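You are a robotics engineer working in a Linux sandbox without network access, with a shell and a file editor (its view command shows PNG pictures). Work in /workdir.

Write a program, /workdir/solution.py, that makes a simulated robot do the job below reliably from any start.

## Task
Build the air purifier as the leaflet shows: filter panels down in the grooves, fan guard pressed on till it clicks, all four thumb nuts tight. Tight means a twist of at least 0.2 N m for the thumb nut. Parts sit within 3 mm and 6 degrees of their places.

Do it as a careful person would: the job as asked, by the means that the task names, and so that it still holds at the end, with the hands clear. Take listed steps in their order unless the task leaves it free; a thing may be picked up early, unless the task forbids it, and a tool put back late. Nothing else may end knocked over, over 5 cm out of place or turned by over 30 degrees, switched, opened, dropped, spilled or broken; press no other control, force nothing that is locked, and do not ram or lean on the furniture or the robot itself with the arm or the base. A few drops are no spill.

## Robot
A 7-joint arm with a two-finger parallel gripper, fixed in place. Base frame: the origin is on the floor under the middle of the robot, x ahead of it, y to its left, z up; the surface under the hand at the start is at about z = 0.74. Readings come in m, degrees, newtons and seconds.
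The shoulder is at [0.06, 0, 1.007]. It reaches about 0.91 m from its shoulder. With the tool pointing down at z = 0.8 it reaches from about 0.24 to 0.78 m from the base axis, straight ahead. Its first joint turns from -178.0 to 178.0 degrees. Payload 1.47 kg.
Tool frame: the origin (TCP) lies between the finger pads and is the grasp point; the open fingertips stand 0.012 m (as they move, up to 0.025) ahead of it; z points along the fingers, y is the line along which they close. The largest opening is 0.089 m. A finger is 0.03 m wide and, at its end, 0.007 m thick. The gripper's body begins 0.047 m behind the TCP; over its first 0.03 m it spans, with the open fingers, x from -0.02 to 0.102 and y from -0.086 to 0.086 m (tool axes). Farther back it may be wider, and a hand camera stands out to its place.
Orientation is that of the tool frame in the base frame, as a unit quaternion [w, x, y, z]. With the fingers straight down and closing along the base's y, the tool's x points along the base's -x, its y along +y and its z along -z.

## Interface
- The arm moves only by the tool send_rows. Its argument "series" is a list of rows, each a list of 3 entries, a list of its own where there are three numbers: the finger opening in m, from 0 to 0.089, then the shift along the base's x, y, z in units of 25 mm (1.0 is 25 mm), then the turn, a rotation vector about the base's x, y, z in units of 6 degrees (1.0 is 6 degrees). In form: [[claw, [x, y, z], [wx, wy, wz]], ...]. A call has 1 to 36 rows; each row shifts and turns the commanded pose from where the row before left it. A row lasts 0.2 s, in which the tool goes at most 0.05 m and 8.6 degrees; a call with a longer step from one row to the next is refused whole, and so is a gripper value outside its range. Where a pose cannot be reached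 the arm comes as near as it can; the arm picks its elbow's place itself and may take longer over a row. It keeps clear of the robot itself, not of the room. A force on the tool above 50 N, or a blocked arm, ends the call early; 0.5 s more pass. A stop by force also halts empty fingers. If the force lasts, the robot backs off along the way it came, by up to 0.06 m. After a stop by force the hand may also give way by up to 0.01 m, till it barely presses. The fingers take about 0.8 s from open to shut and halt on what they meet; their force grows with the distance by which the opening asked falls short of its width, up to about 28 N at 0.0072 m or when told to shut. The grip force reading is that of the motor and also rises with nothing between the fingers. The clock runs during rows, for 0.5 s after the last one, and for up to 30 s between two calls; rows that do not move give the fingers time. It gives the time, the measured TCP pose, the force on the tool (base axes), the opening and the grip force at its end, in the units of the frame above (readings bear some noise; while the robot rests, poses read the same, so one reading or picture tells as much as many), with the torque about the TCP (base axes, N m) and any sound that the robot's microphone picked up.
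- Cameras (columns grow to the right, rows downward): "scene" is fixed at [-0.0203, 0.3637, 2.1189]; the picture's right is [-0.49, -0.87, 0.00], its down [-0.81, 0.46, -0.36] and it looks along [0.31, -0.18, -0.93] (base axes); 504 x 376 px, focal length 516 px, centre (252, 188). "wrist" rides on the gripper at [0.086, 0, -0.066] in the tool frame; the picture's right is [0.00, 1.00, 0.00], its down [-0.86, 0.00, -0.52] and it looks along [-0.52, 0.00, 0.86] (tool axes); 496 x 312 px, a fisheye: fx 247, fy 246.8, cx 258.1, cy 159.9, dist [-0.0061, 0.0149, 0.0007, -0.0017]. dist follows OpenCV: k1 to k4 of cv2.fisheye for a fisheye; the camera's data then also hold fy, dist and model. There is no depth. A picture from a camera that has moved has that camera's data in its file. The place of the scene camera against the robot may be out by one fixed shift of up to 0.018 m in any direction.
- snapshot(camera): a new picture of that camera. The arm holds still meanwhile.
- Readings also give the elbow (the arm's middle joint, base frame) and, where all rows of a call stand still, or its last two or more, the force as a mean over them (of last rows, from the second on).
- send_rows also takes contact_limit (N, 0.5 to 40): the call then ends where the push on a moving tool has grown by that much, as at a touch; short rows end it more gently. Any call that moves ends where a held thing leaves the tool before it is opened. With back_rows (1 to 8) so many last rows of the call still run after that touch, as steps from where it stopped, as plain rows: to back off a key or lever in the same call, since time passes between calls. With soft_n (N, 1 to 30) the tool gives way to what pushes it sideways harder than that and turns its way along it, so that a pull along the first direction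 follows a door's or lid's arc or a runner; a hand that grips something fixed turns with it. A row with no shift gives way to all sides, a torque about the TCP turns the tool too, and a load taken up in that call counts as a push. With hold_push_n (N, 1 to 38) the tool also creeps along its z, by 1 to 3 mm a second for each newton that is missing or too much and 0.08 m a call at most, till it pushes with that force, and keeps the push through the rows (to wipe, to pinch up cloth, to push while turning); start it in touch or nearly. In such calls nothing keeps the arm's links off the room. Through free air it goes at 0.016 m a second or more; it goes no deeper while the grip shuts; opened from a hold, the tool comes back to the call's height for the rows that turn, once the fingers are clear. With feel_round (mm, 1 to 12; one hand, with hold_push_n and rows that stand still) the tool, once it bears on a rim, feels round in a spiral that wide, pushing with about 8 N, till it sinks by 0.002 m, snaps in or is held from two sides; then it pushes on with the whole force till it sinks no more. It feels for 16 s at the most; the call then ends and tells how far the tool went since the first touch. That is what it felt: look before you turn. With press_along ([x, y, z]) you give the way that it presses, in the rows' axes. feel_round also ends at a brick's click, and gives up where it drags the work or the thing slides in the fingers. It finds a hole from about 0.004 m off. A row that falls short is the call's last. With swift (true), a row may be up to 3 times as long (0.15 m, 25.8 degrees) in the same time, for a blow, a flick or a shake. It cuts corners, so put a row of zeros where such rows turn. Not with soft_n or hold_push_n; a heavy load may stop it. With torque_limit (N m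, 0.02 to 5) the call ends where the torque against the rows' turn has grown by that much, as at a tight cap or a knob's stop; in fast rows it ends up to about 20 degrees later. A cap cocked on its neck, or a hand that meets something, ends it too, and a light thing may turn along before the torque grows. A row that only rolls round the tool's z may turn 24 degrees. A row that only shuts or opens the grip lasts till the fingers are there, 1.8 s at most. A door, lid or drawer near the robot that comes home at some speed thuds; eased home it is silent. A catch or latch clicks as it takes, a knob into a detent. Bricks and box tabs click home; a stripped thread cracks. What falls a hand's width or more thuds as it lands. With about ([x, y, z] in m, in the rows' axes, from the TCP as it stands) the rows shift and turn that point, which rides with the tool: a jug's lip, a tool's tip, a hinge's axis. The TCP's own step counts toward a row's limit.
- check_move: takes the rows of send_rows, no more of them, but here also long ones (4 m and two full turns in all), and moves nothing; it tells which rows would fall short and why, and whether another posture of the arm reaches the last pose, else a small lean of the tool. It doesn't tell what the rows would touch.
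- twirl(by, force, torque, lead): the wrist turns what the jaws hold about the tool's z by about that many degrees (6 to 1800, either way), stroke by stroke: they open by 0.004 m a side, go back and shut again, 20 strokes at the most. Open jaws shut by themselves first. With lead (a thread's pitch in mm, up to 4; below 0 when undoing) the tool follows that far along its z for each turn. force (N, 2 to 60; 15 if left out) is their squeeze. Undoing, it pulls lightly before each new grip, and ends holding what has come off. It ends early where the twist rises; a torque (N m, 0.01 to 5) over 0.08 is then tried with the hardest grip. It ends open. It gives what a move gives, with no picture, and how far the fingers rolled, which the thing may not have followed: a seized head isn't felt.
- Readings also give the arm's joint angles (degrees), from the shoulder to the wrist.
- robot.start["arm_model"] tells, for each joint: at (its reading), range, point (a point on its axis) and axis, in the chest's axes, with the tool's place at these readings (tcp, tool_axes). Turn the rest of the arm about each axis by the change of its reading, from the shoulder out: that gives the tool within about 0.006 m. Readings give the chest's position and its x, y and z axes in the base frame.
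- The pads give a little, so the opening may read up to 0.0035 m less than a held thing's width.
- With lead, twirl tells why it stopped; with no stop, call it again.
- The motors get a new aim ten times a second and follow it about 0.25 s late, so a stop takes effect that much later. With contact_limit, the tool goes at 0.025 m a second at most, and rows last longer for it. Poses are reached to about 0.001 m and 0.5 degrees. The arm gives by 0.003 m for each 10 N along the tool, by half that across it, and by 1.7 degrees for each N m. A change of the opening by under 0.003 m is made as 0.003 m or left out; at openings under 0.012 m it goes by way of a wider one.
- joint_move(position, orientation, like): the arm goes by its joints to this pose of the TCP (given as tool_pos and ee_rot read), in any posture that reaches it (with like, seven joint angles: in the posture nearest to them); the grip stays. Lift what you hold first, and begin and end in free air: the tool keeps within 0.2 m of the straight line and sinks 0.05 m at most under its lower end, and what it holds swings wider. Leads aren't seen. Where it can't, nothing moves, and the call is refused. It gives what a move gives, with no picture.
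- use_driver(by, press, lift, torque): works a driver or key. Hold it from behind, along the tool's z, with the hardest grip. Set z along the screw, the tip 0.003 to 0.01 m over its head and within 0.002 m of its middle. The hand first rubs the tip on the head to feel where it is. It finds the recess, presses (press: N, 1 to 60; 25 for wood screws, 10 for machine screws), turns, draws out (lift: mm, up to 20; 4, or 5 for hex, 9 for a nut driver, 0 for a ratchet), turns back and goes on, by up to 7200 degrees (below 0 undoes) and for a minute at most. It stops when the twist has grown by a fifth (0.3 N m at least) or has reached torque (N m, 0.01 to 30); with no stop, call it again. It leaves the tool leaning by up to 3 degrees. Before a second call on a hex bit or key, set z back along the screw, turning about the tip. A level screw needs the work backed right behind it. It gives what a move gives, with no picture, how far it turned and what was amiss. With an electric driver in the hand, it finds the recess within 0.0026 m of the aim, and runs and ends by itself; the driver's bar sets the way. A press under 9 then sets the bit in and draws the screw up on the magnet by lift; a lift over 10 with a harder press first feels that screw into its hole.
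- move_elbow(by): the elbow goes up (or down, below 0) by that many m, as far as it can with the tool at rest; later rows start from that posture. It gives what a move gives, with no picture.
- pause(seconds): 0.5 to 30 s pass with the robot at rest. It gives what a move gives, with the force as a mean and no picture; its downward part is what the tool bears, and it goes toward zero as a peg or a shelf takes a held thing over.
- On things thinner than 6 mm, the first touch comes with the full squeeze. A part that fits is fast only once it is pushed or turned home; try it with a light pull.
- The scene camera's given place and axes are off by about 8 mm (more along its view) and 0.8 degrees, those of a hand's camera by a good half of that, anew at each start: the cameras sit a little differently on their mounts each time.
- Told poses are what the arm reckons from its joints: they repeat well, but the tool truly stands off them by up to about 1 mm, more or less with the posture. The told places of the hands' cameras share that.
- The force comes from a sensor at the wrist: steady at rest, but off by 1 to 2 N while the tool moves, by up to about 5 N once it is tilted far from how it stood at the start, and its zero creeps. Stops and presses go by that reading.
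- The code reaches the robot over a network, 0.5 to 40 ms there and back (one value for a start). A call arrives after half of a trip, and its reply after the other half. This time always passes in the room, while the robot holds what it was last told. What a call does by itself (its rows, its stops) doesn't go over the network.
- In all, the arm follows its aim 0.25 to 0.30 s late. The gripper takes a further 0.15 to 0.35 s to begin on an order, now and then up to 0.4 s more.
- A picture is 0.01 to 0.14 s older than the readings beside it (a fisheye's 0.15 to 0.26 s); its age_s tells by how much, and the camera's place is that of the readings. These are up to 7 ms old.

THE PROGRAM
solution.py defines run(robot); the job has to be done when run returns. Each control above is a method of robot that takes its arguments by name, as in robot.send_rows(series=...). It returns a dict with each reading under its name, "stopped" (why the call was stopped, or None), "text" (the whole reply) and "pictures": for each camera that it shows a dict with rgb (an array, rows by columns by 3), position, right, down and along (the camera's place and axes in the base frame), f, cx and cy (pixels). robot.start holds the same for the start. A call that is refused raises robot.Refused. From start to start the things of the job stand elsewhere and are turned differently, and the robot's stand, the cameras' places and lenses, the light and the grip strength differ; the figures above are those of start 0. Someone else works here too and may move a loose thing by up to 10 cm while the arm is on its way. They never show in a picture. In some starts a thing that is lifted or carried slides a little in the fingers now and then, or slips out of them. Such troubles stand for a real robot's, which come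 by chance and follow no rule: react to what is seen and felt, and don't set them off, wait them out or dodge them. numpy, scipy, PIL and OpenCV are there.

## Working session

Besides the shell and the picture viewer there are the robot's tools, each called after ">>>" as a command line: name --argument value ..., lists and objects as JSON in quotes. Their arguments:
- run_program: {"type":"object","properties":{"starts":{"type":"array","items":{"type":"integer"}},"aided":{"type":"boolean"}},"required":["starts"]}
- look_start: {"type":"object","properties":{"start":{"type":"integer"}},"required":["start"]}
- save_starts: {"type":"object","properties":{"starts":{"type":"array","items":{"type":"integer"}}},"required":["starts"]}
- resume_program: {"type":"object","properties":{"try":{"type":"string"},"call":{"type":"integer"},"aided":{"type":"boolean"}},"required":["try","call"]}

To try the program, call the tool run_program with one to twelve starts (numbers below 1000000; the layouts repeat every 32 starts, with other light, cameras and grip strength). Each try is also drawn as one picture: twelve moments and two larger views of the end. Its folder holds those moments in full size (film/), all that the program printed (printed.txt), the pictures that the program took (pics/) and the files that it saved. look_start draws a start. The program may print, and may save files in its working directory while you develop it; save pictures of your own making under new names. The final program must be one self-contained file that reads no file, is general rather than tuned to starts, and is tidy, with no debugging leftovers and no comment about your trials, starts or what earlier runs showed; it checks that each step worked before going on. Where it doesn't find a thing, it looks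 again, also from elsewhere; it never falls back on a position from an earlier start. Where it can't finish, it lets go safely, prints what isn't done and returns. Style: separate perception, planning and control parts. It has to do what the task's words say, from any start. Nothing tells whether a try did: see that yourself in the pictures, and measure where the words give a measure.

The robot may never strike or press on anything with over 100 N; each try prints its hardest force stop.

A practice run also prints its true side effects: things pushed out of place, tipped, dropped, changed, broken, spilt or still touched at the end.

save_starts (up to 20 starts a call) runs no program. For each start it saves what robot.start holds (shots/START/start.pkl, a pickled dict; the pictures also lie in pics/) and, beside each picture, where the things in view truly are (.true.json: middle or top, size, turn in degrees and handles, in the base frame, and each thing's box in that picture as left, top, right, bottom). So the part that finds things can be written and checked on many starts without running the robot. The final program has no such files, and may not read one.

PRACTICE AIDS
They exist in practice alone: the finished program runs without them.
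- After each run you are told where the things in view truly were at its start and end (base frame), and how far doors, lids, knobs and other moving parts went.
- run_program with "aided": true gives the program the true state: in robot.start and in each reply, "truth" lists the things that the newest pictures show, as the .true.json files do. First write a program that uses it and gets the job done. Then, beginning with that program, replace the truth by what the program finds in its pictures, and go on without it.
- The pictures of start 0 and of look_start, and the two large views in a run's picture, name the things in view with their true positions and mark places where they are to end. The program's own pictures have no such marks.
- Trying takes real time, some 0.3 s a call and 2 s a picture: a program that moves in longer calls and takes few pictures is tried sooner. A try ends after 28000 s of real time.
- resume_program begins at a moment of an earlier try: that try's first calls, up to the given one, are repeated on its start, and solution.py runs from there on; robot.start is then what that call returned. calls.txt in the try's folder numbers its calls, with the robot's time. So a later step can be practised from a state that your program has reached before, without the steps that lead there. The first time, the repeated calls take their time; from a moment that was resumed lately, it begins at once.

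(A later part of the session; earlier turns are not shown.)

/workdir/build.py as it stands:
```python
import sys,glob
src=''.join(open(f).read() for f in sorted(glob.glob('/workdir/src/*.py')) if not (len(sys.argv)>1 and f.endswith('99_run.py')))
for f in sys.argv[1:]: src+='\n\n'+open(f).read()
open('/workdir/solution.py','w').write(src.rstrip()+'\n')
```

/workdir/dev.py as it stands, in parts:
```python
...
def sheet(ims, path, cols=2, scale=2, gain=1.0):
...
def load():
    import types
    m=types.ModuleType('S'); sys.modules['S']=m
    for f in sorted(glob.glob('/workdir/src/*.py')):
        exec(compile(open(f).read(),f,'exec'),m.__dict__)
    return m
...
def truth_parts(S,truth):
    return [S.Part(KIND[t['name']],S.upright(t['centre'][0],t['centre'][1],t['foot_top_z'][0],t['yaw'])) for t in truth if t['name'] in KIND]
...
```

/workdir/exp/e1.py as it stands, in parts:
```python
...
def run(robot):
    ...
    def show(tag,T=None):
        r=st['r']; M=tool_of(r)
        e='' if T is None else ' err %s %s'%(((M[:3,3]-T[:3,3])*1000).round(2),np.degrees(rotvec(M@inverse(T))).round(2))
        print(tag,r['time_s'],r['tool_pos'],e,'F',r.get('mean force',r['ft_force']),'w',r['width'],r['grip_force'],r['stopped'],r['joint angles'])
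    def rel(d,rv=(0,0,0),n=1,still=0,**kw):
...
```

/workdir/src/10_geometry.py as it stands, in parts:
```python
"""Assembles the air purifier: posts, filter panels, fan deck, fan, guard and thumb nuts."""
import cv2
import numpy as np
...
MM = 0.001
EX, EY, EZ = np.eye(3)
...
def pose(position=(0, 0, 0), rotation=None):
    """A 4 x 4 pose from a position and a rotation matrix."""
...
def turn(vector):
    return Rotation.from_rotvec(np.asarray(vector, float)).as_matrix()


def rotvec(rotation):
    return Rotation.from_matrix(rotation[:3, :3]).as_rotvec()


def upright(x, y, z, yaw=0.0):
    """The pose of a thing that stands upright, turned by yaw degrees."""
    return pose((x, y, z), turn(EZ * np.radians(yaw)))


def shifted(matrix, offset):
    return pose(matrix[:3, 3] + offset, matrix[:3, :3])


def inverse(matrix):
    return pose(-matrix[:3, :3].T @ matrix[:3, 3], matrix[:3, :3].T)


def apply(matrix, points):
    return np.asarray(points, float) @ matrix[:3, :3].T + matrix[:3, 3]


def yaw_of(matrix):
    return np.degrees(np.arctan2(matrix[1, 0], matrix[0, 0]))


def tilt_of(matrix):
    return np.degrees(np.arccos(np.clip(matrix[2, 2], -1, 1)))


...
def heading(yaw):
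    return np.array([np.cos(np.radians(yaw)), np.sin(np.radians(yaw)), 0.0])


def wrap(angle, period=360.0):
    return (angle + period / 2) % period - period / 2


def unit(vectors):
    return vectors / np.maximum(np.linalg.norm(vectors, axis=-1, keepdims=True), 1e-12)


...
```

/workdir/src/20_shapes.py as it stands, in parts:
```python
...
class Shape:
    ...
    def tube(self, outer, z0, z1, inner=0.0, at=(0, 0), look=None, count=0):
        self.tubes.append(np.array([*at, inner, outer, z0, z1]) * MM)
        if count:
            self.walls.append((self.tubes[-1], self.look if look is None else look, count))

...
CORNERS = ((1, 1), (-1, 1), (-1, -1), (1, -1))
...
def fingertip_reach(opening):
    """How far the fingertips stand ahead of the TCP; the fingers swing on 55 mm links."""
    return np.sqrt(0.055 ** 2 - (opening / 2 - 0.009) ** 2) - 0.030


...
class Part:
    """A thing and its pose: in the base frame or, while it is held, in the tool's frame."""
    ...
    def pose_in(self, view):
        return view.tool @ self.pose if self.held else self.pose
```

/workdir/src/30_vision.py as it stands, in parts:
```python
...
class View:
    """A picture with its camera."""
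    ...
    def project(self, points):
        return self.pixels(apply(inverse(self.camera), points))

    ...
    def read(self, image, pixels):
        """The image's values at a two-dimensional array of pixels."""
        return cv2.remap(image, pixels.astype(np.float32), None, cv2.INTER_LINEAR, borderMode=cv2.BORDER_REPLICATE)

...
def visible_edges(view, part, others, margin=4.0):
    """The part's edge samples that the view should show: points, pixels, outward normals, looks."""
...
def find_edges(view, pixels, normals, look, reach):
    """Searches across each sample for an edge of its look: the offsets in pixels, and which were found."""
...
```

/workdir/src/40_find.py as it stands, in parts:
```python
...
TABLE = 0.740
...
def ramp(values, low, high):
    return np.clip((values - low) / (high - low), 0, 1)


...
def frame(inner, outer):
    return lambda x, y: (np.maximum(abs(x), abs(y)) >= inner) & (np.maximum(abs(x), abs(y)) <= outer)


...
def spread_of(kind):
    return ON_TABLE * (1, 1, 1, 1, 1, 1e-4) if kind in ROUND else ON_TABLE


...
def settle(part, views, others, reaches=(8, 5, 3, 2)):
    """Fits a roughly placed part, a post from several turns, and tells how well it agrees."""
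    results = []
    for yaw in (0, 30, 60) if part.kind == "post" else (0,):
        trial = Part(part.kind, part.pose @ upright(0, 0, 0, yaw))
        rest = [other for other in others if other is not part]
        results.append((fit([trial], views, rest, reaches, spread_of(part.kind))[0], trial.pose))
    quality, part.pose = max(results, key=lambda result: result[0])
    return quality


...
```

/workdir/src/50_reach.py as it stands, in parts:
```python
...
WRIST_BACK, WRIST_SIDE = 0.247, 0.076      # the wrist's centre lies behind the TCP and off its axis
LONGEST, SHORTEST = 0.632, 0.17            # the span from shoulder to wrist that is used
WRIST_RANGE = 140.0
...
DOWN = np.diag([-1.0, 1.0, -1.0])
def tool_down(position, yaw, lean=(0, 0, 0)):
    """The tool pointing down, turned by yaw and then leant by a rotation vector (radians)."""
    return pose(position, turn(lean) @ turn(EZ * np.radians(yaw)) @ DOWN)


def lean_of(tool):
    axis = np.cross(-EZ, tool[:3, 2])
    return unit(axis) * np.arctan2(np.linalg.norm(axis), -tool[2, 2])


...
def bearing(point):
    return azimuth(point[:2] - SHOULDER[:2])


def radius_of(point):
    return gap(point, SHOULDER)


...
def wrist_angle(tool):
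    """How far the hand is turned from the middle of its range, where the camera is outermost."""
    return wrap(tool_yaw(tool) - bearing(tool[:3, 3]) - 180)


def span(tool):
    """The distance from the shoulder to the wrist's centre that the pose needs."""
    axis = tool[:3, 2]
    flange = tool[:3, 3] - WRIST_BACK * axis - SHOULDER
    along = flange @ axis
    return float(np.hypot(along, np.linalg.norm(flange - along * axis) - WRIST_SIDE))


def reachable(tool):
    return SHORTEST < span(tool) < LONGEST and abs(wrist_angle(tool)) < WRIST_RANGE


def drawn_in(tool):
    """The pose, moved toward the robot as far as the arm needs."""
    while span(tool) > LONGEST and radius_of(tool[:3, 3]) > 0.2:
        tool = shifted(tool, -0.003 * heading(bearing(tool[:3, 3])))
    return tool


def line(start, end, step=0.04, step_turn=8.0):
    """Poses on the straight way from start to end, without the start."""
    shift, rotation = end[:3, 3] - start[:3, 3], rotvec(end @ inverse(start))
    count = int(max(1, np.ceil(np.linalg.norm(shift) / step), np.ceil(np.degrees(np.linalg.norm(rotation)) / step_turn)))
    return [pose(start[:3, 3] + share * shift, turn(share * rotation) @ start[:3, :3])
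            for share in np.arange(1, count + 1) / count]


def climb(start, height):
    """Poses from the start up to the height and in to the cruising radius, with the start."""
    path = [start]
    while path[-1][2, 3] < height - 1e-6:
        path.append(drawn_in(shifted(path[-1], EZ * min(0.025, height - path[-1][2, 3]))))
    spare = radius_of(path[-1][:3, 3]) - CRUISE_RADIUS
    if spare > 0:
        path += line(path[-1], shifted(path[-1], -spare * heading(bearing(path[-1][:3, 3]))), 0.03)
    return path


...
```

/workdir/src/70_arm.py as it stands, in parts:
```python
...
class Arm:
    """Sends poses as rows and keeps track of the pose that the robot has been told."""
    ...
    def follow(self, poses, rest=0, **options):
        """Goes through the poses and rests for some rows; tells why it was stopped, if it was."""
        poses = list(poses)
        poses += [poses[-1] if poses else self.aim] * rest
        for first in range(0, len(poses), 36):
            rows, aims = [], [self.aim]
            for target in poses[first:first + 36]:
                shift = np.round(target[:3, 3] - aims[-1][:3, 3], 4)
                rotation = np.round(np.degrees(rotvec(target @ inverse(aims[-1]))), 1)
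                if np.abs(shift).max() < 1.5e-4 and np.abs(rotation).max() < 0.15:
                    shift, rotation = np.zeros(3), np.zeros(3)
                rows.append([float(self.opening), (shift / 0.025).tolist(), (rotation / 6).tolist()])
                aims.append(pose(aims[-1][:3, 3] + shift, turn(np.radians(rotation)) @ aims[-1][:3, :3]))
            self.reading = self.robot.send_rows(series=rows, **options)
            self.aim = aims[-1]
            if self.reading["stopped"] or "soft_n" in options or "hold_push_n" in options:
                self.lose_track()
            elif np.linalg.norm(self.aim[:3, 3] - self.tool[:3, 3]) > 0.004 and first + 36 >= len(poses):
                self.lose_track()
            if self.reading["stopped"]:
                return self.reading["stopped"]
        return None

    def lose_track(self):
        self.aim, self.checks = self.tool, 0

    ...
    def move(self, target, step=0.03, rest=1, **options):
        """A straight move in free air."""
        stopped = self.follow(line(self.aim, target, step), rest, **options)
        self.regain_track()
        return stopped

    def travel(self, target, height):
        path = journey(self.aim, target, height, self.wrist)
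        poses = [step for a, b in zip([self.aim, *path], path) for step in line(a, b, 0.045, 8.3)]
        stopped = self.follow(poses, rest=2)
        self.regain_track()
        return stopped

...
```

View /workdir/runs/003_start9/film.png

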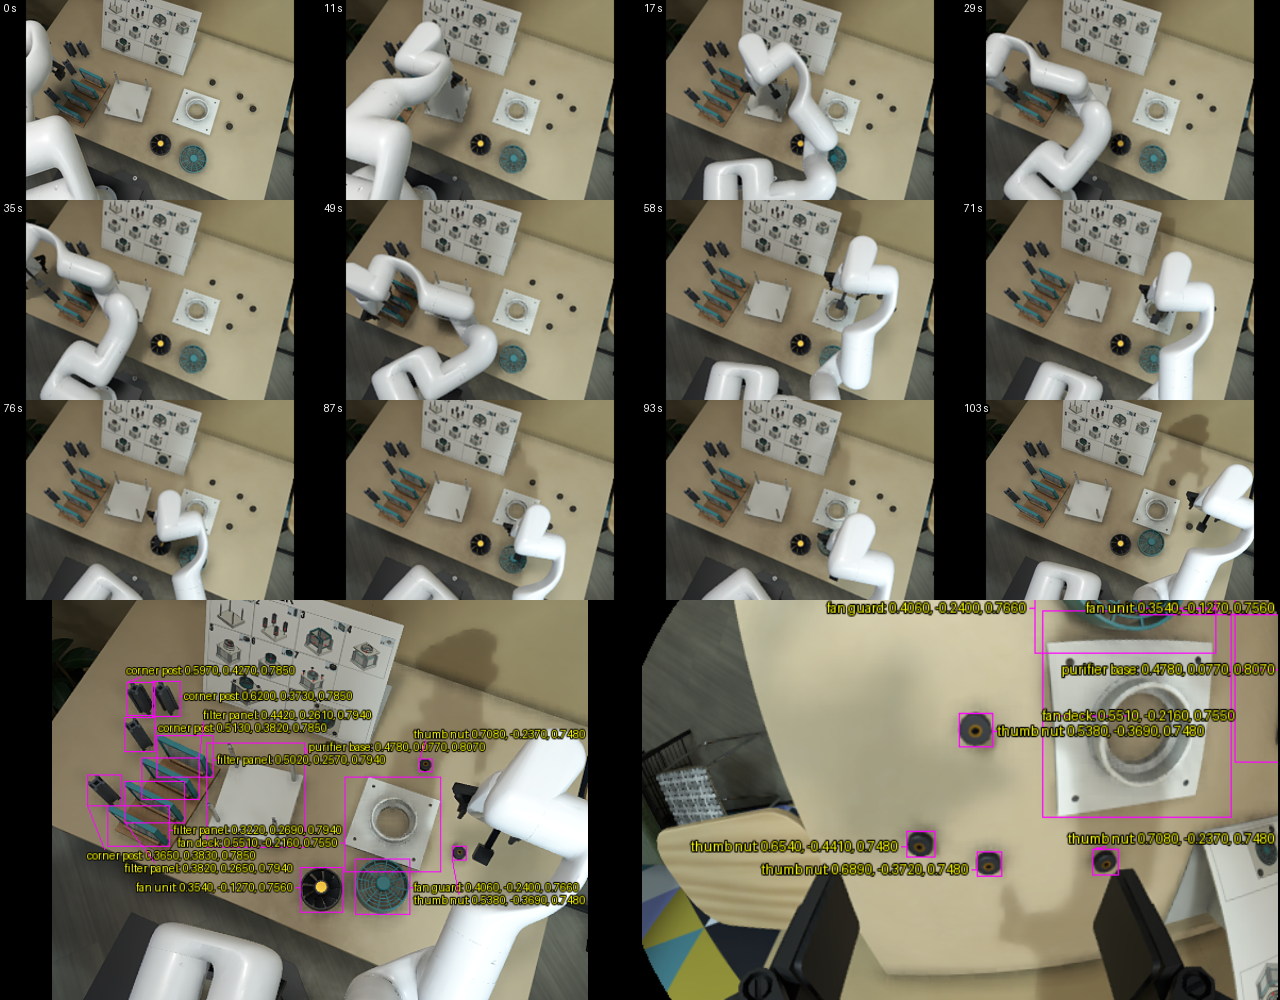

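```bash
cd /workdir && python - <<'E'
from dev import *
ims=[np.array(Image.open(f).convert('RGB')) for f in ('runs/003_start9/film/11_103s.png','runs/003_start9/film/10_93s.png','runs/005_start9/film/05_31s.png','runs/005_start9/film/09_58s.png')]
sheet(ims,'tmp.png',cols=2,scale=1.2,gain=1.4)
E
```

```text
(no output)
```

View /workdir/tmp.png

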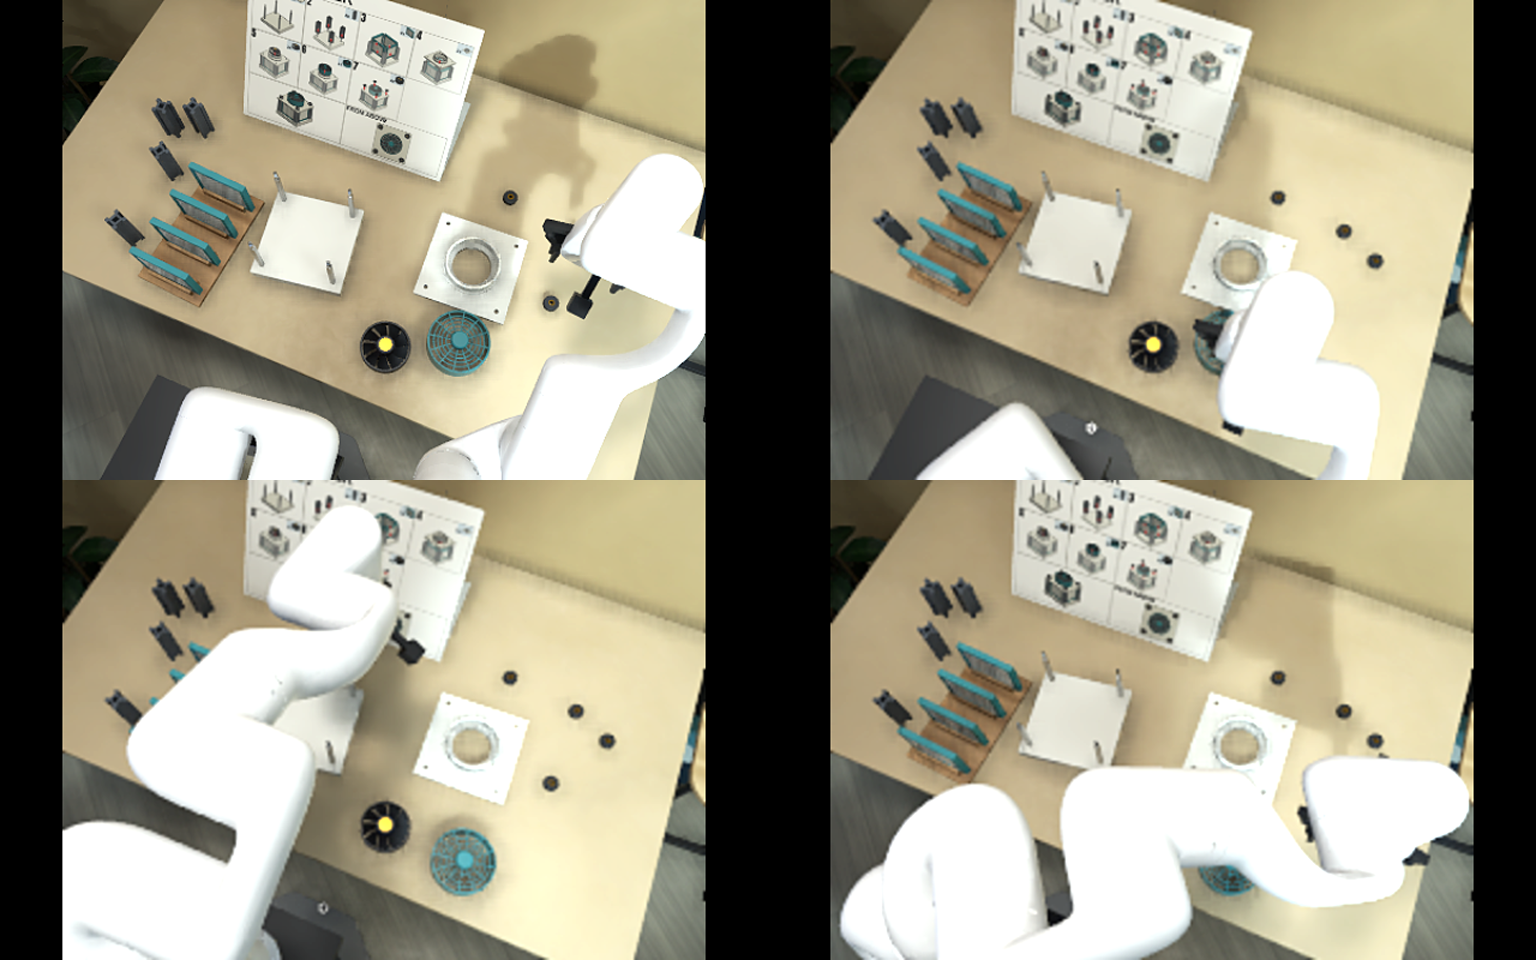

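```bash
cd /workdir && grep -rh -i "stopped in" runs/00[2-5]*/printed.txt | head -3; python - <<'E'
import pickle
for s in (0,1,15):
  G=pickle.load(open(f'/workdir/runs/006_start{s}/log.pkl','rb'))
  print([t for t in G['start']['truth'] if t['name'] not in ('corner post','filter panel','thumb nut','fan unit','fan guard','fan deck')])
print(G['start']['arm_model'])
E
python tfind.py 006_start1 006_start15 006_start3 2>&1 | cut -c1-600
```

```text
plate 52.8 [0.4777, 0.0762, 0.7895]  F [-0.1, -0.2, 0.1] w 0.0 22.6 stopped in row 14: the force on the tool changed by as much as was asked; the commanded pose now lies on the row's line, as far along as the tool got [-90.9, -95.6, 83.3, 130.9, 89.9, 99.0, -51.8]
stopped in row 14: the force on the tool changed by as much as was asked; the commanded pose now lies on the row's line, as far along as the tool got
rod 60.4 [0.5533, 0.0206, 0.8984]  F [-0.1, 0.0, 0.2] w 0.0 21.7 stopped in row 13: the force on the tool changed by as much as was asked; the commanded pose now lies on the row's line, as far along as the tool got [-110.9, -83.4, 73.8, 111.5, 77.8, 102.4, -54.5]
[{'name': 'purifier base', 'centre': [0.487, 0.154, 0.807], 'size': [0.168, 0.168, 0.134], 'yaw': -38.0, 'tilt': 0, 'foot_top_z': [0.74, 0.874]}]
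[{'name': 'purifier base', 'centre': [0.508, 0.08, 0.807], 'size': [0.168, 0.168, 0.134], 'yaw': 98.0, 'tilt': 0, 'foot_top_z': [0.74, 0.874]}]
[{'name': 'purifier base', 'centre': [0.341, 0.035, 0.807], 'size': [0.168, 0.168, 0.134], 'yaw': 118.0, 'tilt': 0, 'foot_top_z': [0.74, 0.874]}]
{'at': [37.32, -1.22, 0.54, 112.22, 0.0, 69.0, -142.17], 'range': [[-175.0, 175.0], [-116.0, 118.0], [-175.0, 175.0], [-3.0, 181.0], [-175.0, 175.0], [-95.0, 178.0], [-175.0, 175.0]], 'point': [[0.06, 0.0, 0.0], [0.06, 0.0, 0.0], [0.0551, -0.0038, 0.2929], [0.0965, 0.0284, 0.294], [0.3709, 0.2417, 0.2437], [0.3709, 0.2417, 0.2437], [0.4309, 0.2883, 0.1467]], 'axis': [[0.0, 0.0, 1.0], [-0.6063, 0.7952, 0.0], [-0.0169, -0.0129, 0.9998], [-0.6137, 0.7895, -0.0002], [0.7371, 0.5729, -0.3584], [-0.6137, 0.7896, -0.0002], [0.0001, -0.0001, -1.0]], 'slides': [False, False, False, False, False, False, False], 'tcp': [0.4309, 0.2883, -0.0031], 'tool_axes': [[-1.0, -0.0004, -0.0001], [-0.0004, 1.0, -0.0001], [0.0001, -0.0001, -1.0]]}
006_start1 calib [0.95] [-3.3  2.8 -8.8] [-0.31 -0.44 -0.08]
   all [-3.3  3.2 -8.8] [-0.22 -0.42 -0.1 ] t 1.2 13.8 n 16
   err [0.2 0.3 0.4 1.1 1.5 0.9 0.2 0.1 0.8 0.4 0.4 0.8 0.9 1.  1.  1.1] [(array([0.682, 0.057, 0.74 ]), 7)]
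   bas-0.43/0.29 bas-0.43/0.11 bas+0.43/0.65 bas-0.41/0.13 bas-0.39/0.13 lea-0.66/1.00 dec+0.90/0.95 gua+0.64/0.79 pan+0.78/0.86 pan+0.66/0.67 pan+0.61/0.77 pan+0.51/0.78 pan-0.40/0.42 pan-0.16/0.07 pan-0.14/0.50 pan-0.13/0.36 fan+0.80/0.97 pos+0.60/0.78 pos+0.56/0.92 pos+0.36/0.94 pos-0.34/0.53 pos-0.33/0.17 pos+0.33/0.69 pos-0.22/0.29 pos-0.20/0.16 nut+0.61/0.86 nut+0.59/0.95 nut+0.59/0.87 nut+0.53/0.86
006_start15 calib [0.97] [-2.5  3.6 -0.7] [0.15 0.19 0.13]
   all [-2.   2.5 -0.2] [-0.03  0.08  0.29] t 1.1 12.9 n 16
   err [0.8 1.5 0.5 1.8 1.4 0.7 0.9 1.  1.1 0.7 1.2 0.3 1.  0.6 1.3 1. ] [(array([0.647, 0.095, 0.74 ]), 7)]
   bas+0.89/0.95 lea-0.95/0.95 dec+0.94/0.87 gua+0.49/0.73 gua-0.35/0.08 gua-0.34/0.12 gua-0.30/0.00 gua-0.30/0.08 pan+0.66/0.82 pan+0.63/0.80 pan+0.60/0.89 pan+0.57/0.84 fan+0.74/0.95 pos+0.62/0.95 pos+0.58/0.92 pos+0.54/0.90 pos-0.39/0.43 pos+0.29/0.77 nut+0.58/0.90 nut+0.58/0.98 nut+0.58/0.83 nut+0.54/0.79
006_start3 calib [0.95] [ 1.   4.6 -0.2] [-0.54 -0.21  0.06]
   all [0.6 5.5 0.3] [-0.35 -0.15  0.13] t 1.0 12.9 n 15
   err [  1.6   1.7   1.2   1.9   1.8   1.3   0.9   1.3   1.7   0.7   0.7   1.4
   0.6 147.8   0.4   0.7] [(array([0.668, 0.006, 0.74 ]), 2)]
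   bas+0.33/0.80 lea-0.36/0.98 dec+0.72/0.88 gua+0.56/0.70 gua-0.17/0.15 gua-0.17/0.08 gua-0.16/0.08 gua-0.15/0.08 pan+0.89/0.74 pan+0.63/0.86 pan+0.61/0.89 pan+0.60/0.71 pan-0.14/0.33 pan-0.14/0.34 pan-0.13/0.35 pan-0.12/0.33 fan+0.76/0.98 pos+0.59/0.95 pos+0.52/0.85 pos+0.51/0.84 pos+0.44/0.84 nut-0.56/0.31 nut-0.49/0.07 nut-0.49/0.15 nut-0.45/0.23 nut+0.45/0.70 nut-0.40/0.00 nut+0.39/0.87 nut+0.38/0.85
```

```bash
cd /workdir && cat > src/35_fit.py <<'E'


# How far a pose may be from its guess, along and about the axes of its frame (m, radians).
ON_TABLE = np.array([0.05, 0.05, 1e-5, 1e-5, 1e-5, 0.5])
MOUNT_SPREAD = np.array([0.005, 0.005, 0.008, 0.01, 0.01, 0.01])
PIXEL_NOISE = 0.6


class Sighting:
    """The edges found for one part in one view, each a line on which a model point should lie."""

    def __init__(self, view, part, others, reach):
        self.view, self.part = view, part
        points, pixels, normals, look, index = visible_edges(view, part, others, margin=4.0)
        self.expected = len(points)
        offsets, found = find_edges(view, pixels, normals, look, reach) if len(points) else (np.zeros(0), np.zeros(0, bool))
        self.points = apply(inverse(part.pose_in(view)), points[found])
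        self.normals, self.look, self.index = normals[found], look[found], index[found]
        self.targets = pixels[found] + offsets[found, None] * self.normals

    def errors(self):
        pixels = self.view.project(apply(self.part.pose_in(self.view), self.points))
        return ((pixels - self.targets) * self.normals).sum(1)

    def linearised(self, pivot):
        """The errors in pixels and their slopes by the part's pose and by the camera's mount."""
        view, part = self.view, self.part
        into = inverse(view.camera) @ (view.tool if part.held else np.eye(4))
        points = apply(part.pose, self.points)
        local = apply(into, points)
        pixels = view.pixels(local)
        slope = np.column_stack([((view.pixels(local + 1e-6 * axis) - pixels) * self.normals).sum(1) * 1e6
                                 for axis in np.eye(3)])
        outer = slope @ into[:3, :3]
        by_pose = np.hstack([outer, np.cross(points - pivot, outer)])
        return ((pixels - self.targets) * self.normals).sum(1), by_pose, -np.hstack([slope, np.cross(local, slope)])


def pivot_of(part):
    """What a part is turned about in a fit: the grasp point if it is held, else its foot."""
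    return np.zeros(3) if part.held else part.position


def robust_weights(errors, scale):
    return np.maximum(1 - (errors / scale) ** 2, 0) ** 2 / PIXEL_NOISE ** 2


def fit(body, views, others=(), reaches=(6, 4, 2, 2), spread=ON_TABLE, mount=None):
    """Moves some parts as one body, and the camera's mount if given, till the models lie on the pictures' edges.

    Returns the share of the expected edges that lie where the models have them.
    """
    scene = [*body, *(other for other in others if other not in body)]
    stiffness = np.r_[spread, MOUNT_SPREAD if mount else np.full(6, 1e-7)] ** -2.0
    moved = np.zeros(12)
    for reach in reaches:
        sightings = [Sighting(view, part, scene, reach) for part in body for view in views]
        for scale in (1.5 * reach, reach, max(0.7 * reach, 1.2)):
            pivot, normal, gradient = pivot_of(body[0]), np.diag(stiffness), stiffness * moved
            for sighting in sightings:
                if len(sighting.points):
                    errors, *slopes = sighting.linearised(pivot)
                    weighted = np.hstack(slopes) * robust_weights(errors, scale)[:, None]
                    normal += weighted.T @ np.hstack(slopes)
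                    gradient += weighted.T @ errors
            change = -np.linalg.solve(normal, gradient)
            moved += change
            motion = pose(pivot + change[:3], turn(change[3:6])) @ pose(-pivot)
            for part in body:
                part.pose = motion @ part.pose
            if mount:
                mount.error = mount.error @ pose(change[6:9], turn(change[9:]))
    agreeing = sum(int((np.abs(sighting.errors()) < 1.2).sum()) for sighting in sightings)
    return agreeing / max(sum(sighting.expected for sighting in sightings), 12)
E
sed -i 's/results.append((fit(\[trial\], views, rest, reaches, spread_of(part.kind))\[0\], trial.pose))/results.append((fit([trial], views, rest, reaches, spread_of(part.kind)), trial.pose))/' src/40_find.py
cat > src/55_grasp.py <<'E'


# ======================================================================================
# Planning: places, grasps and room for the hand
# ======================================================================================

PLATE_TOP, POST_TOP, DECK_TOP, ROD_TOP = 24 * MM, 114 * MM, 122 * MM, 134 * MM      # over the base's foot
ROD = 66 * MM
SEATS = {
    "post": [upright(ROD * x, ROD * y, PLATE_TOP) for x, y in CORNERS],
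    "panel": [upright(*(ROD * heading(yaw))[:2], PLATE_TOP, yaw + 90) for yaw in range(0, 360, 90)],
    "deck": [upright(0, 0, POST_TOP)],
    "fan": [upright(0, 0, DECK_TOP)],
    "guard": [upright(0, 0, DECK_TOP)],
    "nut": [upright(ROD * x, ROD * y, DECK_TOP) for x, y in CORNERS],
}
# How far over its seat a part first meets what takes it, and the turns that leave it the same.
ENTRY = {"post": 0.110, "panel": 0.090, "deck": 0.020, "fan": 0.022, "guard": 0.022, "nut": 0.012}
SYMMETRY = {"post": 90, "panel": 180, "deck": 90, "fan": 30, "guard": 30, "nut": 30}
MARGINS = (0.002, 0.005, 0.009, 0.016)


def box_points(low, high, step):
    """Points on the faces of a box (mm), in m."""
    axes = [np.linspace(a, b, int(np.ceil(abs(b - a) / step)) + 1) for a, b in zip(low, high)]
    points = np.stack(np.meshgrid(*axes, indexing="ij"), -1).reshape(-1, 3)
    return points[(np.isclose(points, low) | np.isclose(points, high)).any(1)] * MM


@lru_cache(maxsize=None)
def hand_points(opening):
    """Points on the fingers, the gripper's body and the camera, in the tool's frame."""
    half, tip = opening / 2 / MM, fingertip_reach(opening) / MM
    boxes = [((-20, -50, -47), (20, 50, -77), 9), ((-42, -52, -77), (42, 52, -260), 14),
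             ((20, -10, -58), (70, 10, -90), 9), ((68, -17, -47), (103, 17, -90), 9)]
    for sign in (1, -1):
        boxes += [((-15, sign * half, tip), (15, sign * (half + 8), tip - 18), 6),
                  ((-15, sign * half, tip - 18), (15, sign * (half + 13), tip - 40), 7),
                  ((-18, sign * half, tip - 40), (18, sign * (half + 41), tip - 80), 9)]
    return np.vstack([box_points(*box) for box in boxes])


def solid_corners(part):
    """For each solid of the part, points whose hull holds it."""
    shape, round_ = part.shape, np.array([heading(angle)[:2] for angle in range(0, 360, 20)])
    solids = [np.array(list(product(*zip(low, high)))) for low, high in zip(shape.low, shape.high)]
    solids += [np.array([[*(tube[:2] + tube[3] * way), z] for way in round_ for z in tube[4:]]) for tube in shape.tubes]
    return [apply(part.pose, points) for points in solids]


class Relief:
    """The heights of what stands on the table, grown by each of the margins."""

    LOW, SIZE, STEP = np.array([-0.5, -1.0]), (1000, 800), 0.002

    def __init__(self, parts):
        height = np.zeros(self.SIZE, np.float32)
        for points in sorted((s for part in parts for s in solid_corners(part)), key=lambda s: s[:, 2].max()):
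            outline = cv2.convexHull(np.round((points[:, :2] - self.LOW) / self.STEP).astype(np.int32))
            cv2.fillConvexPoly(height, outline, float(points[:, 2].max()))
        self.grown = []
        for margin in MARGINS:
            size = 2 * int(round(margin / self.STEP)) + 1
            grown = cv2.dilate(height, cv2.getStructuringElement(cv2.MORPH_ELLIPSE, (size, size)))
            self.grown.append(np.maximum(grown + min(margin, 0.006), TABLE + 0.0015))

    def room(self, points):
        """How many of the margins the points keep."""
        cells = np.round((points[:, :2] - self.LOW) / self.STEP).astype(int)
        rows, columns = np.clip(cells[:, ::-1], 0, np.array(self.SIZE) - 1).T
        return sum(bool((points[:, 2] > grown[rows, columns]).all()) for grown in self.grown)


class Grasp:
    """A way to hold a part: the tool's pose in the part's frame, and the openings that go with it."""

    def __init__(self, hold, width, opening, cost, firm=True):
        self.hold, self.width, self.opening, self.cost, self.firm = hold, width, opening, cost, firm


def pinch(at, yaw, width, lean=0.0, pad=(0.0, 0.0), roll=0.0):
    """The tool with the fingers' lowest corner at the height of a point, and a spot of the pads over it.

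    The tool leans about the line along which the fingers close, the camera upward.
    The spot is given by its x in the tool's frame and its distance from the fingertips.
    """
    rotation = turn(EZ * np.radians(yaw)) @ DOWN @ turn(EX * np.radians(roll)) @ turn(EY * np.radians(lean))
    tip = fingertip_reach(width)
    position = np.asarray(at) - rotation @ (pad[0], 0, tip - pad[1])
    position[2] = at[2] - min((rotation @ (x, 0, tip))[2] for x in (-0.015, 0.015))
    return pose(position, rotation)


def post_grasps():
    for yaw, lean, twist in product(range(0, 360, 90), range(0, 71, 5), (0, -12, 12, -24, 24)):
        depth = 0.028 + 0.010 * np.sin(np.radians(lean))
        if not twist:
            yield Grasp(pinch((0, 0, 0.090 - depth), yaw, 0.028, lean, (0, 0.014)), 0.028, 0.044, lean / 20, lean <= 30)
        if lean >= 30:
            hold = pinch((0, 0, 0.090 - depth), yaw + twist, 0.028, lean, (0, 0.008))
            yield Grasp(hold, 0.028, 0.052, lean / 20 + abs(twist) / 8 + 0.6, False)


def panel_grasps():
    for yaw, lean, roll, along in product((0, 180), range(0, 46, 15), (0, -2, 2, -4, 4, -7, 7), (0, -0.015, 0.015)):
        hold = pinch((along, 0, 0.067 - 0.006 * np.sin(np.radians(lean))), yaw, 0.012, lean, (0, 0.012), roll)
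        yield Grasp(hold, 0.012, 0.028, lean / 12 + abs(roll) / 1.5 + abs(along) * 80)


def deck_grasps():
    for angle, side in product(range(0, 360, 15), (90, -90)):
        at = 0.0471 * heading(angle) + 0.012 * EZ
        yield Grasp(pinch(at, angle + side, 0.005), 0.005, 0.020, abs(wrap(angle, 90)) / 60)


def round_grasps(width, lowest, firm_lean):
    for yaw, lean in product(range(0, 360, 15), range(0, 61, 5)):
        hold = pinch((0, 0, lowest), yaw, width, lean, (-0.012 * min(1, lean / 45), 0.003 * min(1, lean / 15)))
        yield Grasp(hold, width, width + 0.016, lean / 15, lean <= firm_lean)


GRASPS = {kind: sorted(grasps, key=lambda grasp: grasp.cost) for kind, grasps in {
    "post": post_grasps(), "panel": panel_grasps(), "deck": deck_grasps(), "fan": round_grasps(0.032, 0.021, 0),
    "guard": round_grasps(0.030, 0.0405, 0), "nut": round_grasps(0.026, 0.0035, 0)}.items()}


def pose_cost(tool, opening, relief, rise):
    """What speaks against a pose of the tool that is come to from so much higher up."""
    if not (reachable(tool) and reachable(shifted(tool, rise * EZ))):
        return np.inf
    room = relief.room(apply(tool, hand_points(round(opening, 3))))
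    return (np.inf, 6.0, 2.0, 0.6, 0.0)[room] + (wrist_angle(tool) / 120) ** 4 + ramp(span(tool), LONGEST - 0.015, LONGEST)


def best_placing(kind, hold, width, places, relief, rise):
    """The cheapest way to put a held part on one of the places: its cost, the place's number and the turn."""
    options = [(pose_cost(place @ upright(0, 0, 0, yaw) @ hold, width + 0.012, relief, rise), number, yaw)
               for number, place in places.items() for yaw in range(0, 360, SYMMETRY[kind])]
    return min(options, default=(np.inf, None, 0))


def plan_grasp(part, places, around, there):
    """The cheapest grasp and its cost. One that can't take the part to a place costs a second grasp."""
    best = np.inf, None
    for grasp in GRASPS[part.kind]:
        if grasp.cost >= best[0]:
            break
        cost = grasp.cost + pose_cost(part.pose @ grasp.hold, grasp.opening, around, 0.035)
        if cost < best[0]:
            onward = best_placing(part.kind, grasp.hold, grasp.width, places, there, ENTRY[part.kind] + 0.015)[0] if grasp.firm else np.inf
            best = min(best, (cost + min(onward, 8.0), grasp), key=lambda option: option[0])
    return best
E
sed -i 's/^import cv2$/import re\nfrom functools import lru_cache\nfrom itertools import product\n\nimport cv2/' src/10_geometry.py
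cat > tplan.py <<'E'
from dev import *
import json,time
S=load()
for s in range(16):
    T=json.load(open(f'shots/{s}/pics/000_scene.true.json'))['things']
    P=truth_parts(S,T); base=P[0]; t0=time.time(); out=[]
    for kind in ('post','panel','deck','fan','guard','nut'):
        seats=dict(enumerate(S.SEATS[kind]))
        while True:
            loose=[p for p in P if p.kind==kind and not p.fitted]
            if not loose: break
            places={k:base.pose@v for k,v in seats.items()}
            best=[]
            for p in loose:
                R=S.Relief([q for q in P if q is not p])
                best.append((*S.plan_grasp(p,places,R,R),p,R))
            c,g,p,R=min(best,key=lambda b:b[0])
            if g is None: out.append(kind[:2]+'!!%.2f'%S.radius_of(p.position)); k=next(iter(seats))
            else:
                tool=p.pose@g.hold
                c2,k,yaw=S.best_placing(kind,g.hold,g.width,places,R,S.ENTRY[kind]+0.015)
                if k is None: k=next(iter(seats))
                out.append('%s%.1f/%d%s'%(kind[:2],c,np.degrees(np.linalg.norm(S.lean_of(tool))),'' if g.firm and c2<8 else '*'))
            p.pose=places[k]; p.fitted=True; del seats[k]
    print(s,' '.join(out),round(time.time()-t0,1))
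E
python tplan.py
```

```text
0 po0.6/0 po0.6/0 po0.6/0 po0.7/0 pa0.0/0 pa0.0/0 pa0.1/0 pa0.1/0 de0.0/0 fa8.0/0* gu0.0/0 nu2.0/0 nu2.0/0 nu2.0/0 nu2.0/0 2.6
1 po0.6/0 po0.6/0 po0.6/0 po1.6/19 pa0.0/0 pa0.0/0 pa0.3/0 pa0.3/0 de0.0/0 fa8.0/0* gu0.0/0 nu2.0/0 nu2.0/0 nu2.0/0 nu2.0/0 2.9
2 po0.6/0 po0.6/0 po0.6/0 po1.9/25 pa0.0/0 pa0.0/0 pa0.1/0 pa0.2/0 de0.0/0 fa8.0/0* gu0.0/0 nu2.0/0 nu2.0/0 nu2.0/0 nu9.7/24* 2.1
3 po0.6/0 po0.6/0 po0.9/5 po1.7/20 pa0.0/0 pa0.0/0 pa0.2/0 pa0.2/0 de0.0/0 fa8.0/0* gu0.0/0 nu2.0/0 nu2.0/0 nu2.0/0 nu2.0/0 3.0
4 po0.6/0 po0.6/0 po0.6/0 po0.6/0 pa0.0/0 pa0.0/0 pa0.3/0 pa0.3/0 de0.0/0 fa9.4/10* gu0.0/0 nu2.0/0 nu2.0/0 nu2.0/0 nu8.3/4* 2.4
5 po0.6/0 po0.6/0 po1.4/15 po2.1/29 pa0.0/0 pa0.0/0 pa0.3/0 pa0.3/0 de0.0/0 fa8.9/5* gu0.0/0 nu2.0/0 nu2.0/0 nu2.0/0 nu2.0/0 3.0
6 po0.6/0 po0.6/0 po0.6/0 po0.9/5 pa0.1/0 pa0.1/0 pa0.3/0 pa0.4/0 de0.0/0 fa8.0/0* gu0.0/0 nu2.0/0 nu2.0/0 nu8.7/9* nu10.3/35* 2.0
7 po0.6/0 po0.6/0 po0.7/0 po1.1/10 pa0.0/0 pa0.0/0 pa0.2/0 pa0.3/0 de0.0/0 fa8.0/0* gu0.0/0 nu2.0/0 nu2.0/0 nu2.0/0 nu8.7/9* 2.5
8 po0.8/0 po0.9/5 po1.6/5 po9.8/34* pa0.0/0 pa0.0/0 pa0.1/0 pa1.3/14 de0.0/0 fa8.0/0* gu0.0/0 nu2.0/0 nu2.0/0 nu2.0/0 nu9.0/14* 2.3
9 po0.6/0 po0.6/0 po0.7/0 po0.6/0 pa0.0/0 pa0.0/0 pa0.3/0 pa0.3/0 de0.0/0 fa8.0/0* gu0.0/0 nu2.0/0 nu2.0/0 nu8.7/10* nu8.9/10* 2.0
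10 po0.6/0 po0.9/5 po1.6/20 po10.8/54* pa0.0/0 pa0.0/0 pa0.1/0 pa0.1/0 de0.0/0 fa8.0/0* gu0.0/0 nu2.0/0 nu2.0/0 nu2.0/0 nu2.0/0 2.9
11 po0.6/0 po0.6/0 po1.1/9 po1.4/14 pa0.0/0 pa0.1/0 pa0.3/0 pa0.3/0 de0.0/0 fa8.0/0* gu0.0/0 nu2.0/0 nu2.0/0 nu2.0/0 nu9.3/19* 2.3
12 po0.6/0 po0.7/0 po0.9/5 po1.2/9 pa0.0/0 pa0.0/0 pa0.1/0 pa0.1/0 de0.0/0 fa8.0/0* gu0.0/0 nu2.0/0 nu2.0/0 nu2.0/0 nu2.0/0 3.0
13 po0.6/0 po0.6/0 po0.8/0 po1.4/15 pa0.0/0 pa0.0/0 pa0.1/0 pa0.1/0 de0.0/0 fa8.0/0* gu0.0/0 nu2.0/0 nu2.0/0 nu2.0/0 nu2.0/0 3.1
14 po0.6/0 po1.4/15 po3.6/29 po10.9/55* pa0.0/0 pa0.0/0 pa0.0/0 pa1.4/15 de0.0/0 fa8.0/0* gu0.0/0 nu2.0/0 nu2.0/0 nu2.0/0 nu2.0/0 3.0
15 po0.6/0 po0.6/0 po0.6/0 po1.9/14 pa0.0/0 pa0.0/0 pa0.1/0 pa0.2/0 de0.0/0 fa8.0/0* gu0.0/0 nu2.0/0 nu2.0/0 nu2.0/0 nu2.0/0 2.8
```

```bash
cd /workdir && python - <<'E'
import re
s=open('src/55_grasp.py').read()
old=s[s.index('def solid_corners'):s.index('class Relief')]
new='''def solid_corners(part):
    """Sets of points whose hulls hold the part."""
    shape, ways = part.shape, np.array([heading(angle)[:2] for angle in range(0, 361, 20)])
    solids = [list(product(*zip(low, high))) for low, high in zip(shape.low, shape.high)]
    for x, y, inner, outer, *ends in shape.tubes:
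        for sector in [ways[k:k + 2] for k in range(len(ways) - 1)] if inner else [ways]:
            solids.append([[*((x, y) + radius * way), z] for way in sector for radius in (inner, outer) for z in ends])
    return [apply(part.pose, points) for points in solids]


'''
open('src/55_grasp.py','w').write(s.replace(old,new))
s=open('src/50_reach.py').read()
open('src/50_reach.py','w').write(s.replace('LONGEST, SHORTEST = 0.632, 0.17 ','LONGEST, SHORTEST = 0.632, 0.125'))
s=open('src/70_arm.py').read()
old=s[s.index('            self.aim = aims[-1]\n'):s.index('    def lose_track')]
new='''            self.aim, stopped = aims[-1], self.reading["stopped"]
            touch = re.match(r"stopped in row (\\d+).*lies on the row's line", stopped or "")
            if "soft_n" in options or "hold_push_n" in options or (stopped and not touch):
                self.lose_track()
            elif touch:
                self.aim = nearest_between(aims[int(touch[1]) - 1], aims[int(touch[1])], self.tool)
            elif "out of reach" in self.reading["text"]:
                self.lose_track()
            if stopped:
                return stopped
        return None

'''
open('src/70_arm.py','w').write(s.replace(old,new))
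s=open('src/50_reach.py').read()
s=s.replace('def climb(','''def nearest_between(start, end, tool):
    """The start pose, moved along the line toward the end as far as the tool has got."""
    way = unit(end[:3, 3] - start[:3, 3])
    return shifted(start, way * ((tool[:3, 3] - start[:3, 3]) @ way))


def climb(''')
open('src/50_reach.py','w').write(s)
E
cat > exp/e4.py <<'E'
import pickle
KIND={'purifier base':'base','corner post':'post','filter panel':'panel','fan deck':'deck','fan unit':'fan','fan guard':'guard','thumb nut':'nut'}
OUT=open('out.txt','w'); LOG=[]
def note(*a):
    print(*[np.round(x,2).tolist() if isinstance(x,(np.ndarray,float)) else x for x in a],file=OUT,flush=True)
def six(m): return np.r_[m[:3,3]*1000,np.degrees(rotvec(m))]
def diff(a,b): return np.r_[(a[:3,3]-b[:3,3])*1000,np.degrees(rotvec(a@inverse(b)))]
IN_HAND=np.array([0.003,0.001,0.003,0.02,0.1,0.02])
class X:
    def __init__(s,robot):
        s.robot=robot; s.arm=Arm(robot)
        s.parts=[Part(KIND[t['name']],upright(t['centre'][0],t['centre'][1],t['foot_top_z'][0],t['yaw'])) for t in robot.start['truth'] if t['name'] in KIND]
        s.base=s.parts[0]
    def look(s,tag):
        r=s.robot.snapshot(camera='wrist'); s.truth=r['truth']
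        LOG.append(dict(tag=tag,pic=r['pictures']['wrist'],truth=r['truth'],width=s.arm.width,parts=[(p.kind,p.pose.copy(),p.held,p.fitted) for p in s.parts]))
        return View(r['pictures']['wrist'],s.arm.mount,s.arm.width)
    def true(s,part,view):
        P=part.pose_in(view); c=apply(P,part.shape.middle)
        T=[t for t in s.truth if KIND.get(t['name'])==part.kind]
        if not T: return None
        t=min(T,key=lambda t:np.linalg.norm(np.array(t['centre'])-c))
        return ((c-np.array(t['centre']))*1000).round(1).tolist(),'yaw',round(wrap(yaw_of(P)-t['yaw'],90),1),'tilt',round(tilt_of(P),1),t['tilt']
    def state(s,tag,stop=None):
        a=s.arm; note(tag,'t',a.reading['time_s'],'off',diff(a.tool,a.aim),'F',a.force,'M',np.array(a.reading['moment']),'w',a.width*1000,a.reading['grip_force'],(stop or '')[:60],a.reading.get('sound',''))
    def calib(s):
        c=s.base.position; sign=np.sign(s.arm.wrist); V=[]
        for k in (130,45,-45,-130):
            s.arm.travel(tool_down((c[0],c[1],0.98),bearing(c)+180+k*sign),0.98); V.append(s.look('calib'))
        note('calib',fit([s.base],V,s.parts,(20,14,8,5,3,2),mount=s.arm.mount),six(s.arm.mount.error),s.true(s.base,V[0]))
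    def relief(s,part): return Relief([p for p in s.parts if p is not part])
    def pick(s,part,g):
        a=s.arm; a.opening=g.opening
        top=apply(part.pose,part.shape.extent[1])[2]
        tool=part.pose@g.hold; low=apply(tool,hand_points(round(g.opening,3)))[:,2].min()
        a.travel(drawn_in(shifted(tool,EZ*(top+0.012-low))),0.97)
        v=s.look('pre'); old=part.pose; q=fit([part],[v],s.parts,(8,5,3,2),spread_of(part.kind)); note(' pre',q,diff(part.pose,old),s.true(part,v))
        if q<0.5: return False
        tool=part.pose@g.hold
        a.move(drawn_in(shifted(tool,EZ*(top+0.006-low))))
        stop=a.follow(line(a.aim,tool,0.005),rest=2,contact_limit=5); s.state(' down',stop)
        v=s.look('open'); old=part.pose; q=fit([part],[v],s.parts,(4,3,2),spread_of(part.kind)); note(' open',q,diff(part.pose,old),s.true(part,v))
        a.opening=0.0; a.follow([],rest=1); a.follow([],rest=3); s.state(' shut')
        v=s.look('shut'); old=part.pose; q=fit([part],[v],s.parts,(5,3,2),spread_of(part.kind)); note(' shut',q,diff(part.pose,old),s.true(part,v))
        part.pose=inverse(v.tool)@part.pose; part.held=True; note(' hold',diff(part.pose,inverse(g.hold)))
        s.inhand(part,v,'table')
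        stop=a.follow(climb(a.aim,a.aim[2,3]+0.03)[1:3],rest=3); s.state(' lift',stop)
        s.inhand(part,s.look('lift'),'lift')
        return True
    def inhand(s,part,v,tag):
        t=Part(part.kind,part.pose); t.held=True
        q=fit([t],[v],[p for p in s.parts if p is not part],(8,5,3,2),IN_HAND); note(' inhand',tag,q,diff(t.pose,part.pose),s.true(t,v)); return t.pose
    def place(s,part,g,seat,yaw):
        a=s.arm; E=ENTRY[part.kind]; goal=lambda h: shifted(s.base.pose@seat@upright(0,0,0,yaw)@inverse(part.pose),EZ*h)
        under=a.aim[2,3]-(a.aim@part.pose)[2,3]
        stop=a.travel(goal(E+0.012),max(TABLE+0.15+under,0.97)); s.state(' hover',stop)
        v=s.look('hover'); old=s.base.pose; q=fit([s.base]+[p for p in s.parts if p.fitted],[v],s.parts,(6,4,2,2)); note(' base',q,diff(s.base.pose,old),s.true(s.base,v))
        new=s.inhand(part,v,'hover')
        if np.abs(diff(new,part.pose)).max()>1.5: part.pose=new; note(' SLID')
        a.move(goal(E+0.004),rest=2); s.state(' entry'); s.look('entry')
        for k in range(6):
            stop=a.follow(line(a.aim,shifted(a.aim,EZ*(goal(-0.003)[2,3]-a.aim[2,3])),0.004),contact_limit=6); s.state(' stop',stop)
            a.follow([],rest=3); h=a.tool[2,3]-goal(0)[2,3]; s.state(' rest h %.1f'%(h*1000))
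            if h<0.002: break
            s.look('stuck')
            if k>=1:
                stop=a.follow([],rest=5,hold_push_n=8,feel_round=3,press_along=[0,0,-1]); s.state(' feel',stop); note(a.reading['text'][:400].replace('\n',' | '))
        s.look('down')
        a.opening=g.width+0.012; a.follow([],rest=1); a.follow([],rest=2); s.state(' free')
        part.held=False; part.fitted=True; part.pose=s.base.pose@seat@upright(0,0,0,yaw)
        a.follow(line(a.aim,shifted(a.aim,EZ*0.06)),rest=2)
        v=s.look('after'); note(' after',s.true(part,v))
    def kind(s,kind):
        seats=dict(enumerate(SEATS[kind]))
        while seats:
            places={k:s.base.pose@v for k,v in seats.items()}; best=[]
            for p in s.parts:
                if p.kind==kind and not p.fitted:
                    R=s.relief(p); best.append((*plan_grasp(p,places,R,R),p,R))
            c,g,p,R=min(best,key=lambda b:b[0])
            c2,k,yaw=best_placing(kind,g.hold,g.width,places,R,ENTRY[kind]+0.015)
            note(kind,c,p.position,'lean',np.degrees(lean_of(p.pose@g.hold)),k,yaw)
            if not g.firm or not s.pick(p,g): return False
            s.place(p,g,seats.pop(k),yaw)
        return True
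def run(robot):
    x=X(robot)
    try:
        x.calib()
        for k in ('post','panel','deck','fan','guard'):
            if not x.kind(k): break
    finally:
        pickle.dump(dict(log=LOG,mount=x.arm.mount),open('log.pkl','wb')) if 0 else pickle.dump(dict(log=LOG,told=x.arm.mount.told,error=x.arm.mount.error),open('log.pkl','wb'))
E
python build.py exp/e4.py && python -c "import solution" && rm -f out.txt; python tplan.py | head -5
```

```text
0 po0.6/0 po0.6/0 po0.6/0 po0.7/0 pa0.0/0 pa0.0/0 pa0.1/0 pa0.1/0 de0.0/0 fa0.6/0 gu0.0/0 nu2.0/0 nu2.0/0 nu2.0/0 nu2.0/0 2.8
1 po0.6/0 po0.6/0 po0.6/0 po1.6/19 pa0.0/0 pa0.0/0 pa0.3/0 pa0.3/0 de0.0/0 fa0.6/0 gu0.0/0 nu2.0/0 nu2.0/0 nu2.0/0 nu2.0/0 2.8
2 po0.6/0 po0.6/0 po0.6/0 po1.9/25 pa0.0/0 pa0.0/0 pa0.1/0 pa0.2/0 de0.0/0 fa0.6/0 gu0.0/0 nu2.0/0 nu2.0/0 nu2.0/0 nu9.7/24* 1.9
3 po0.6/0 po0.6/0 po0.9/5 po1.6/20 pa0.0/0 pa0.0/0 pa0.2/0 pa0.2/0 de0.0/0 fa0.6/0 gu0.0/0 nu2.0/0 nu2.0/0 nu2.0/0 nu2.0/0 2.9
4 po0.6/0 po0.6/0 po0.6/0 po0.6/0 pa0.0/0 pa0.0/0 pa0.3/0 pa0.3/0 de0.0/0 fa0.6/0 gu0.0/0 nu2.0/0 nu2.0/0 nu2.0/0 nu8.3/4* 2.4
```

>>> run_program --starts '[9]' --aided true

```text
start 9: the program ran to its end; ended at 510 s after 296 calls; force stops 0; side effects: none; picture: runs/007_start9/film.png
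truly, at the start (base frame, m): purifier base middle [0.478, 0.077, 0.807], turned 8.0 degrees; corner post middle [0.365, 0.383, 0.785], turned 160.0 degrees; corner post middle [0.62, 0.373, 0.785], turned 164.0 degrees; corner post middle [0.513, 0.382, 0.785], turned 60.0 degrees; corner post middle [0.597, 0.427, 0.785], turned 6.0 degrees; filter panel middle [0.322, 0.269, 0.794], turned -94.0 degrees; filter panel middle [0.382, 0.265, 0.794], turned -94.0 degrees; filter panel middle [0.442, 0.261, 0.794], turned -94.0 degrees; filter panel middle [0.502, 0.257, 0.794], turned -94.0 degrees; fan deck middle [0.551, -0.216, 0.755], turned -88.0 degrees; fan unit middle [0.354, -0.127, 0.756], turned 83.0 degrees; fan guard middle [0.347, -0.27, 0.766], turned -80.0 degrees; thumb nut middle [0.689, -0.372, 0.748], turned 146.0 degrees; thumb nut middle [0.538, -0.369, 0.748], turned 36.0 degrees; thumb nut middle [0.654, -0.441, 0.748], turned 22.0 degrees; thumb nut middle [0.708, -0.237, 0.748], turned -78.0 degrees
truly, at the end (base frame, m): purifier base middle [0.477, 0.065, 0.807], turned 1.0 degrees; corner post middle [0.545, 0.001, 0.81], turned 90.0 degrees; corner post middle [0.41, 0.13, 0.81], turned 91.0 degrees; corner post middle [0.412, -0.002, 0.81], turned -2.0 degrees; filter panel middle [0.478, 0.0, 0.809], turned -178.0 degrees; filter panel middle [0.412, 0.064, 0.809], turned -89.0 degrees; fan deck middle [0.477, 0.066, 0.87], turned -89.0 degrees; fan unit middle [0.477, 0.067, 0.881], turned 125.0 degrees; fan guard middle [0.477, 0.066, 0.892], turned -33.0 degrees; thumb nut middle [0.689, -0.372, 0.748], turned 146.0 degrees; thumb nut middle [0.538, -0.369, 0.748], turned 36.0 degrees; thumb nut middle [0.654, -0.441,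 0.748], turned 22.0 degrees; thumb nut middle [0.708, -0.237, 0.748], turned -78.0 degrees; filter holder middle [0.412, 0.263, 0.754], turned -94.0 degrees; leaflet middle [0.783, 0.111, 0.873], turned -89.0 degrees
```

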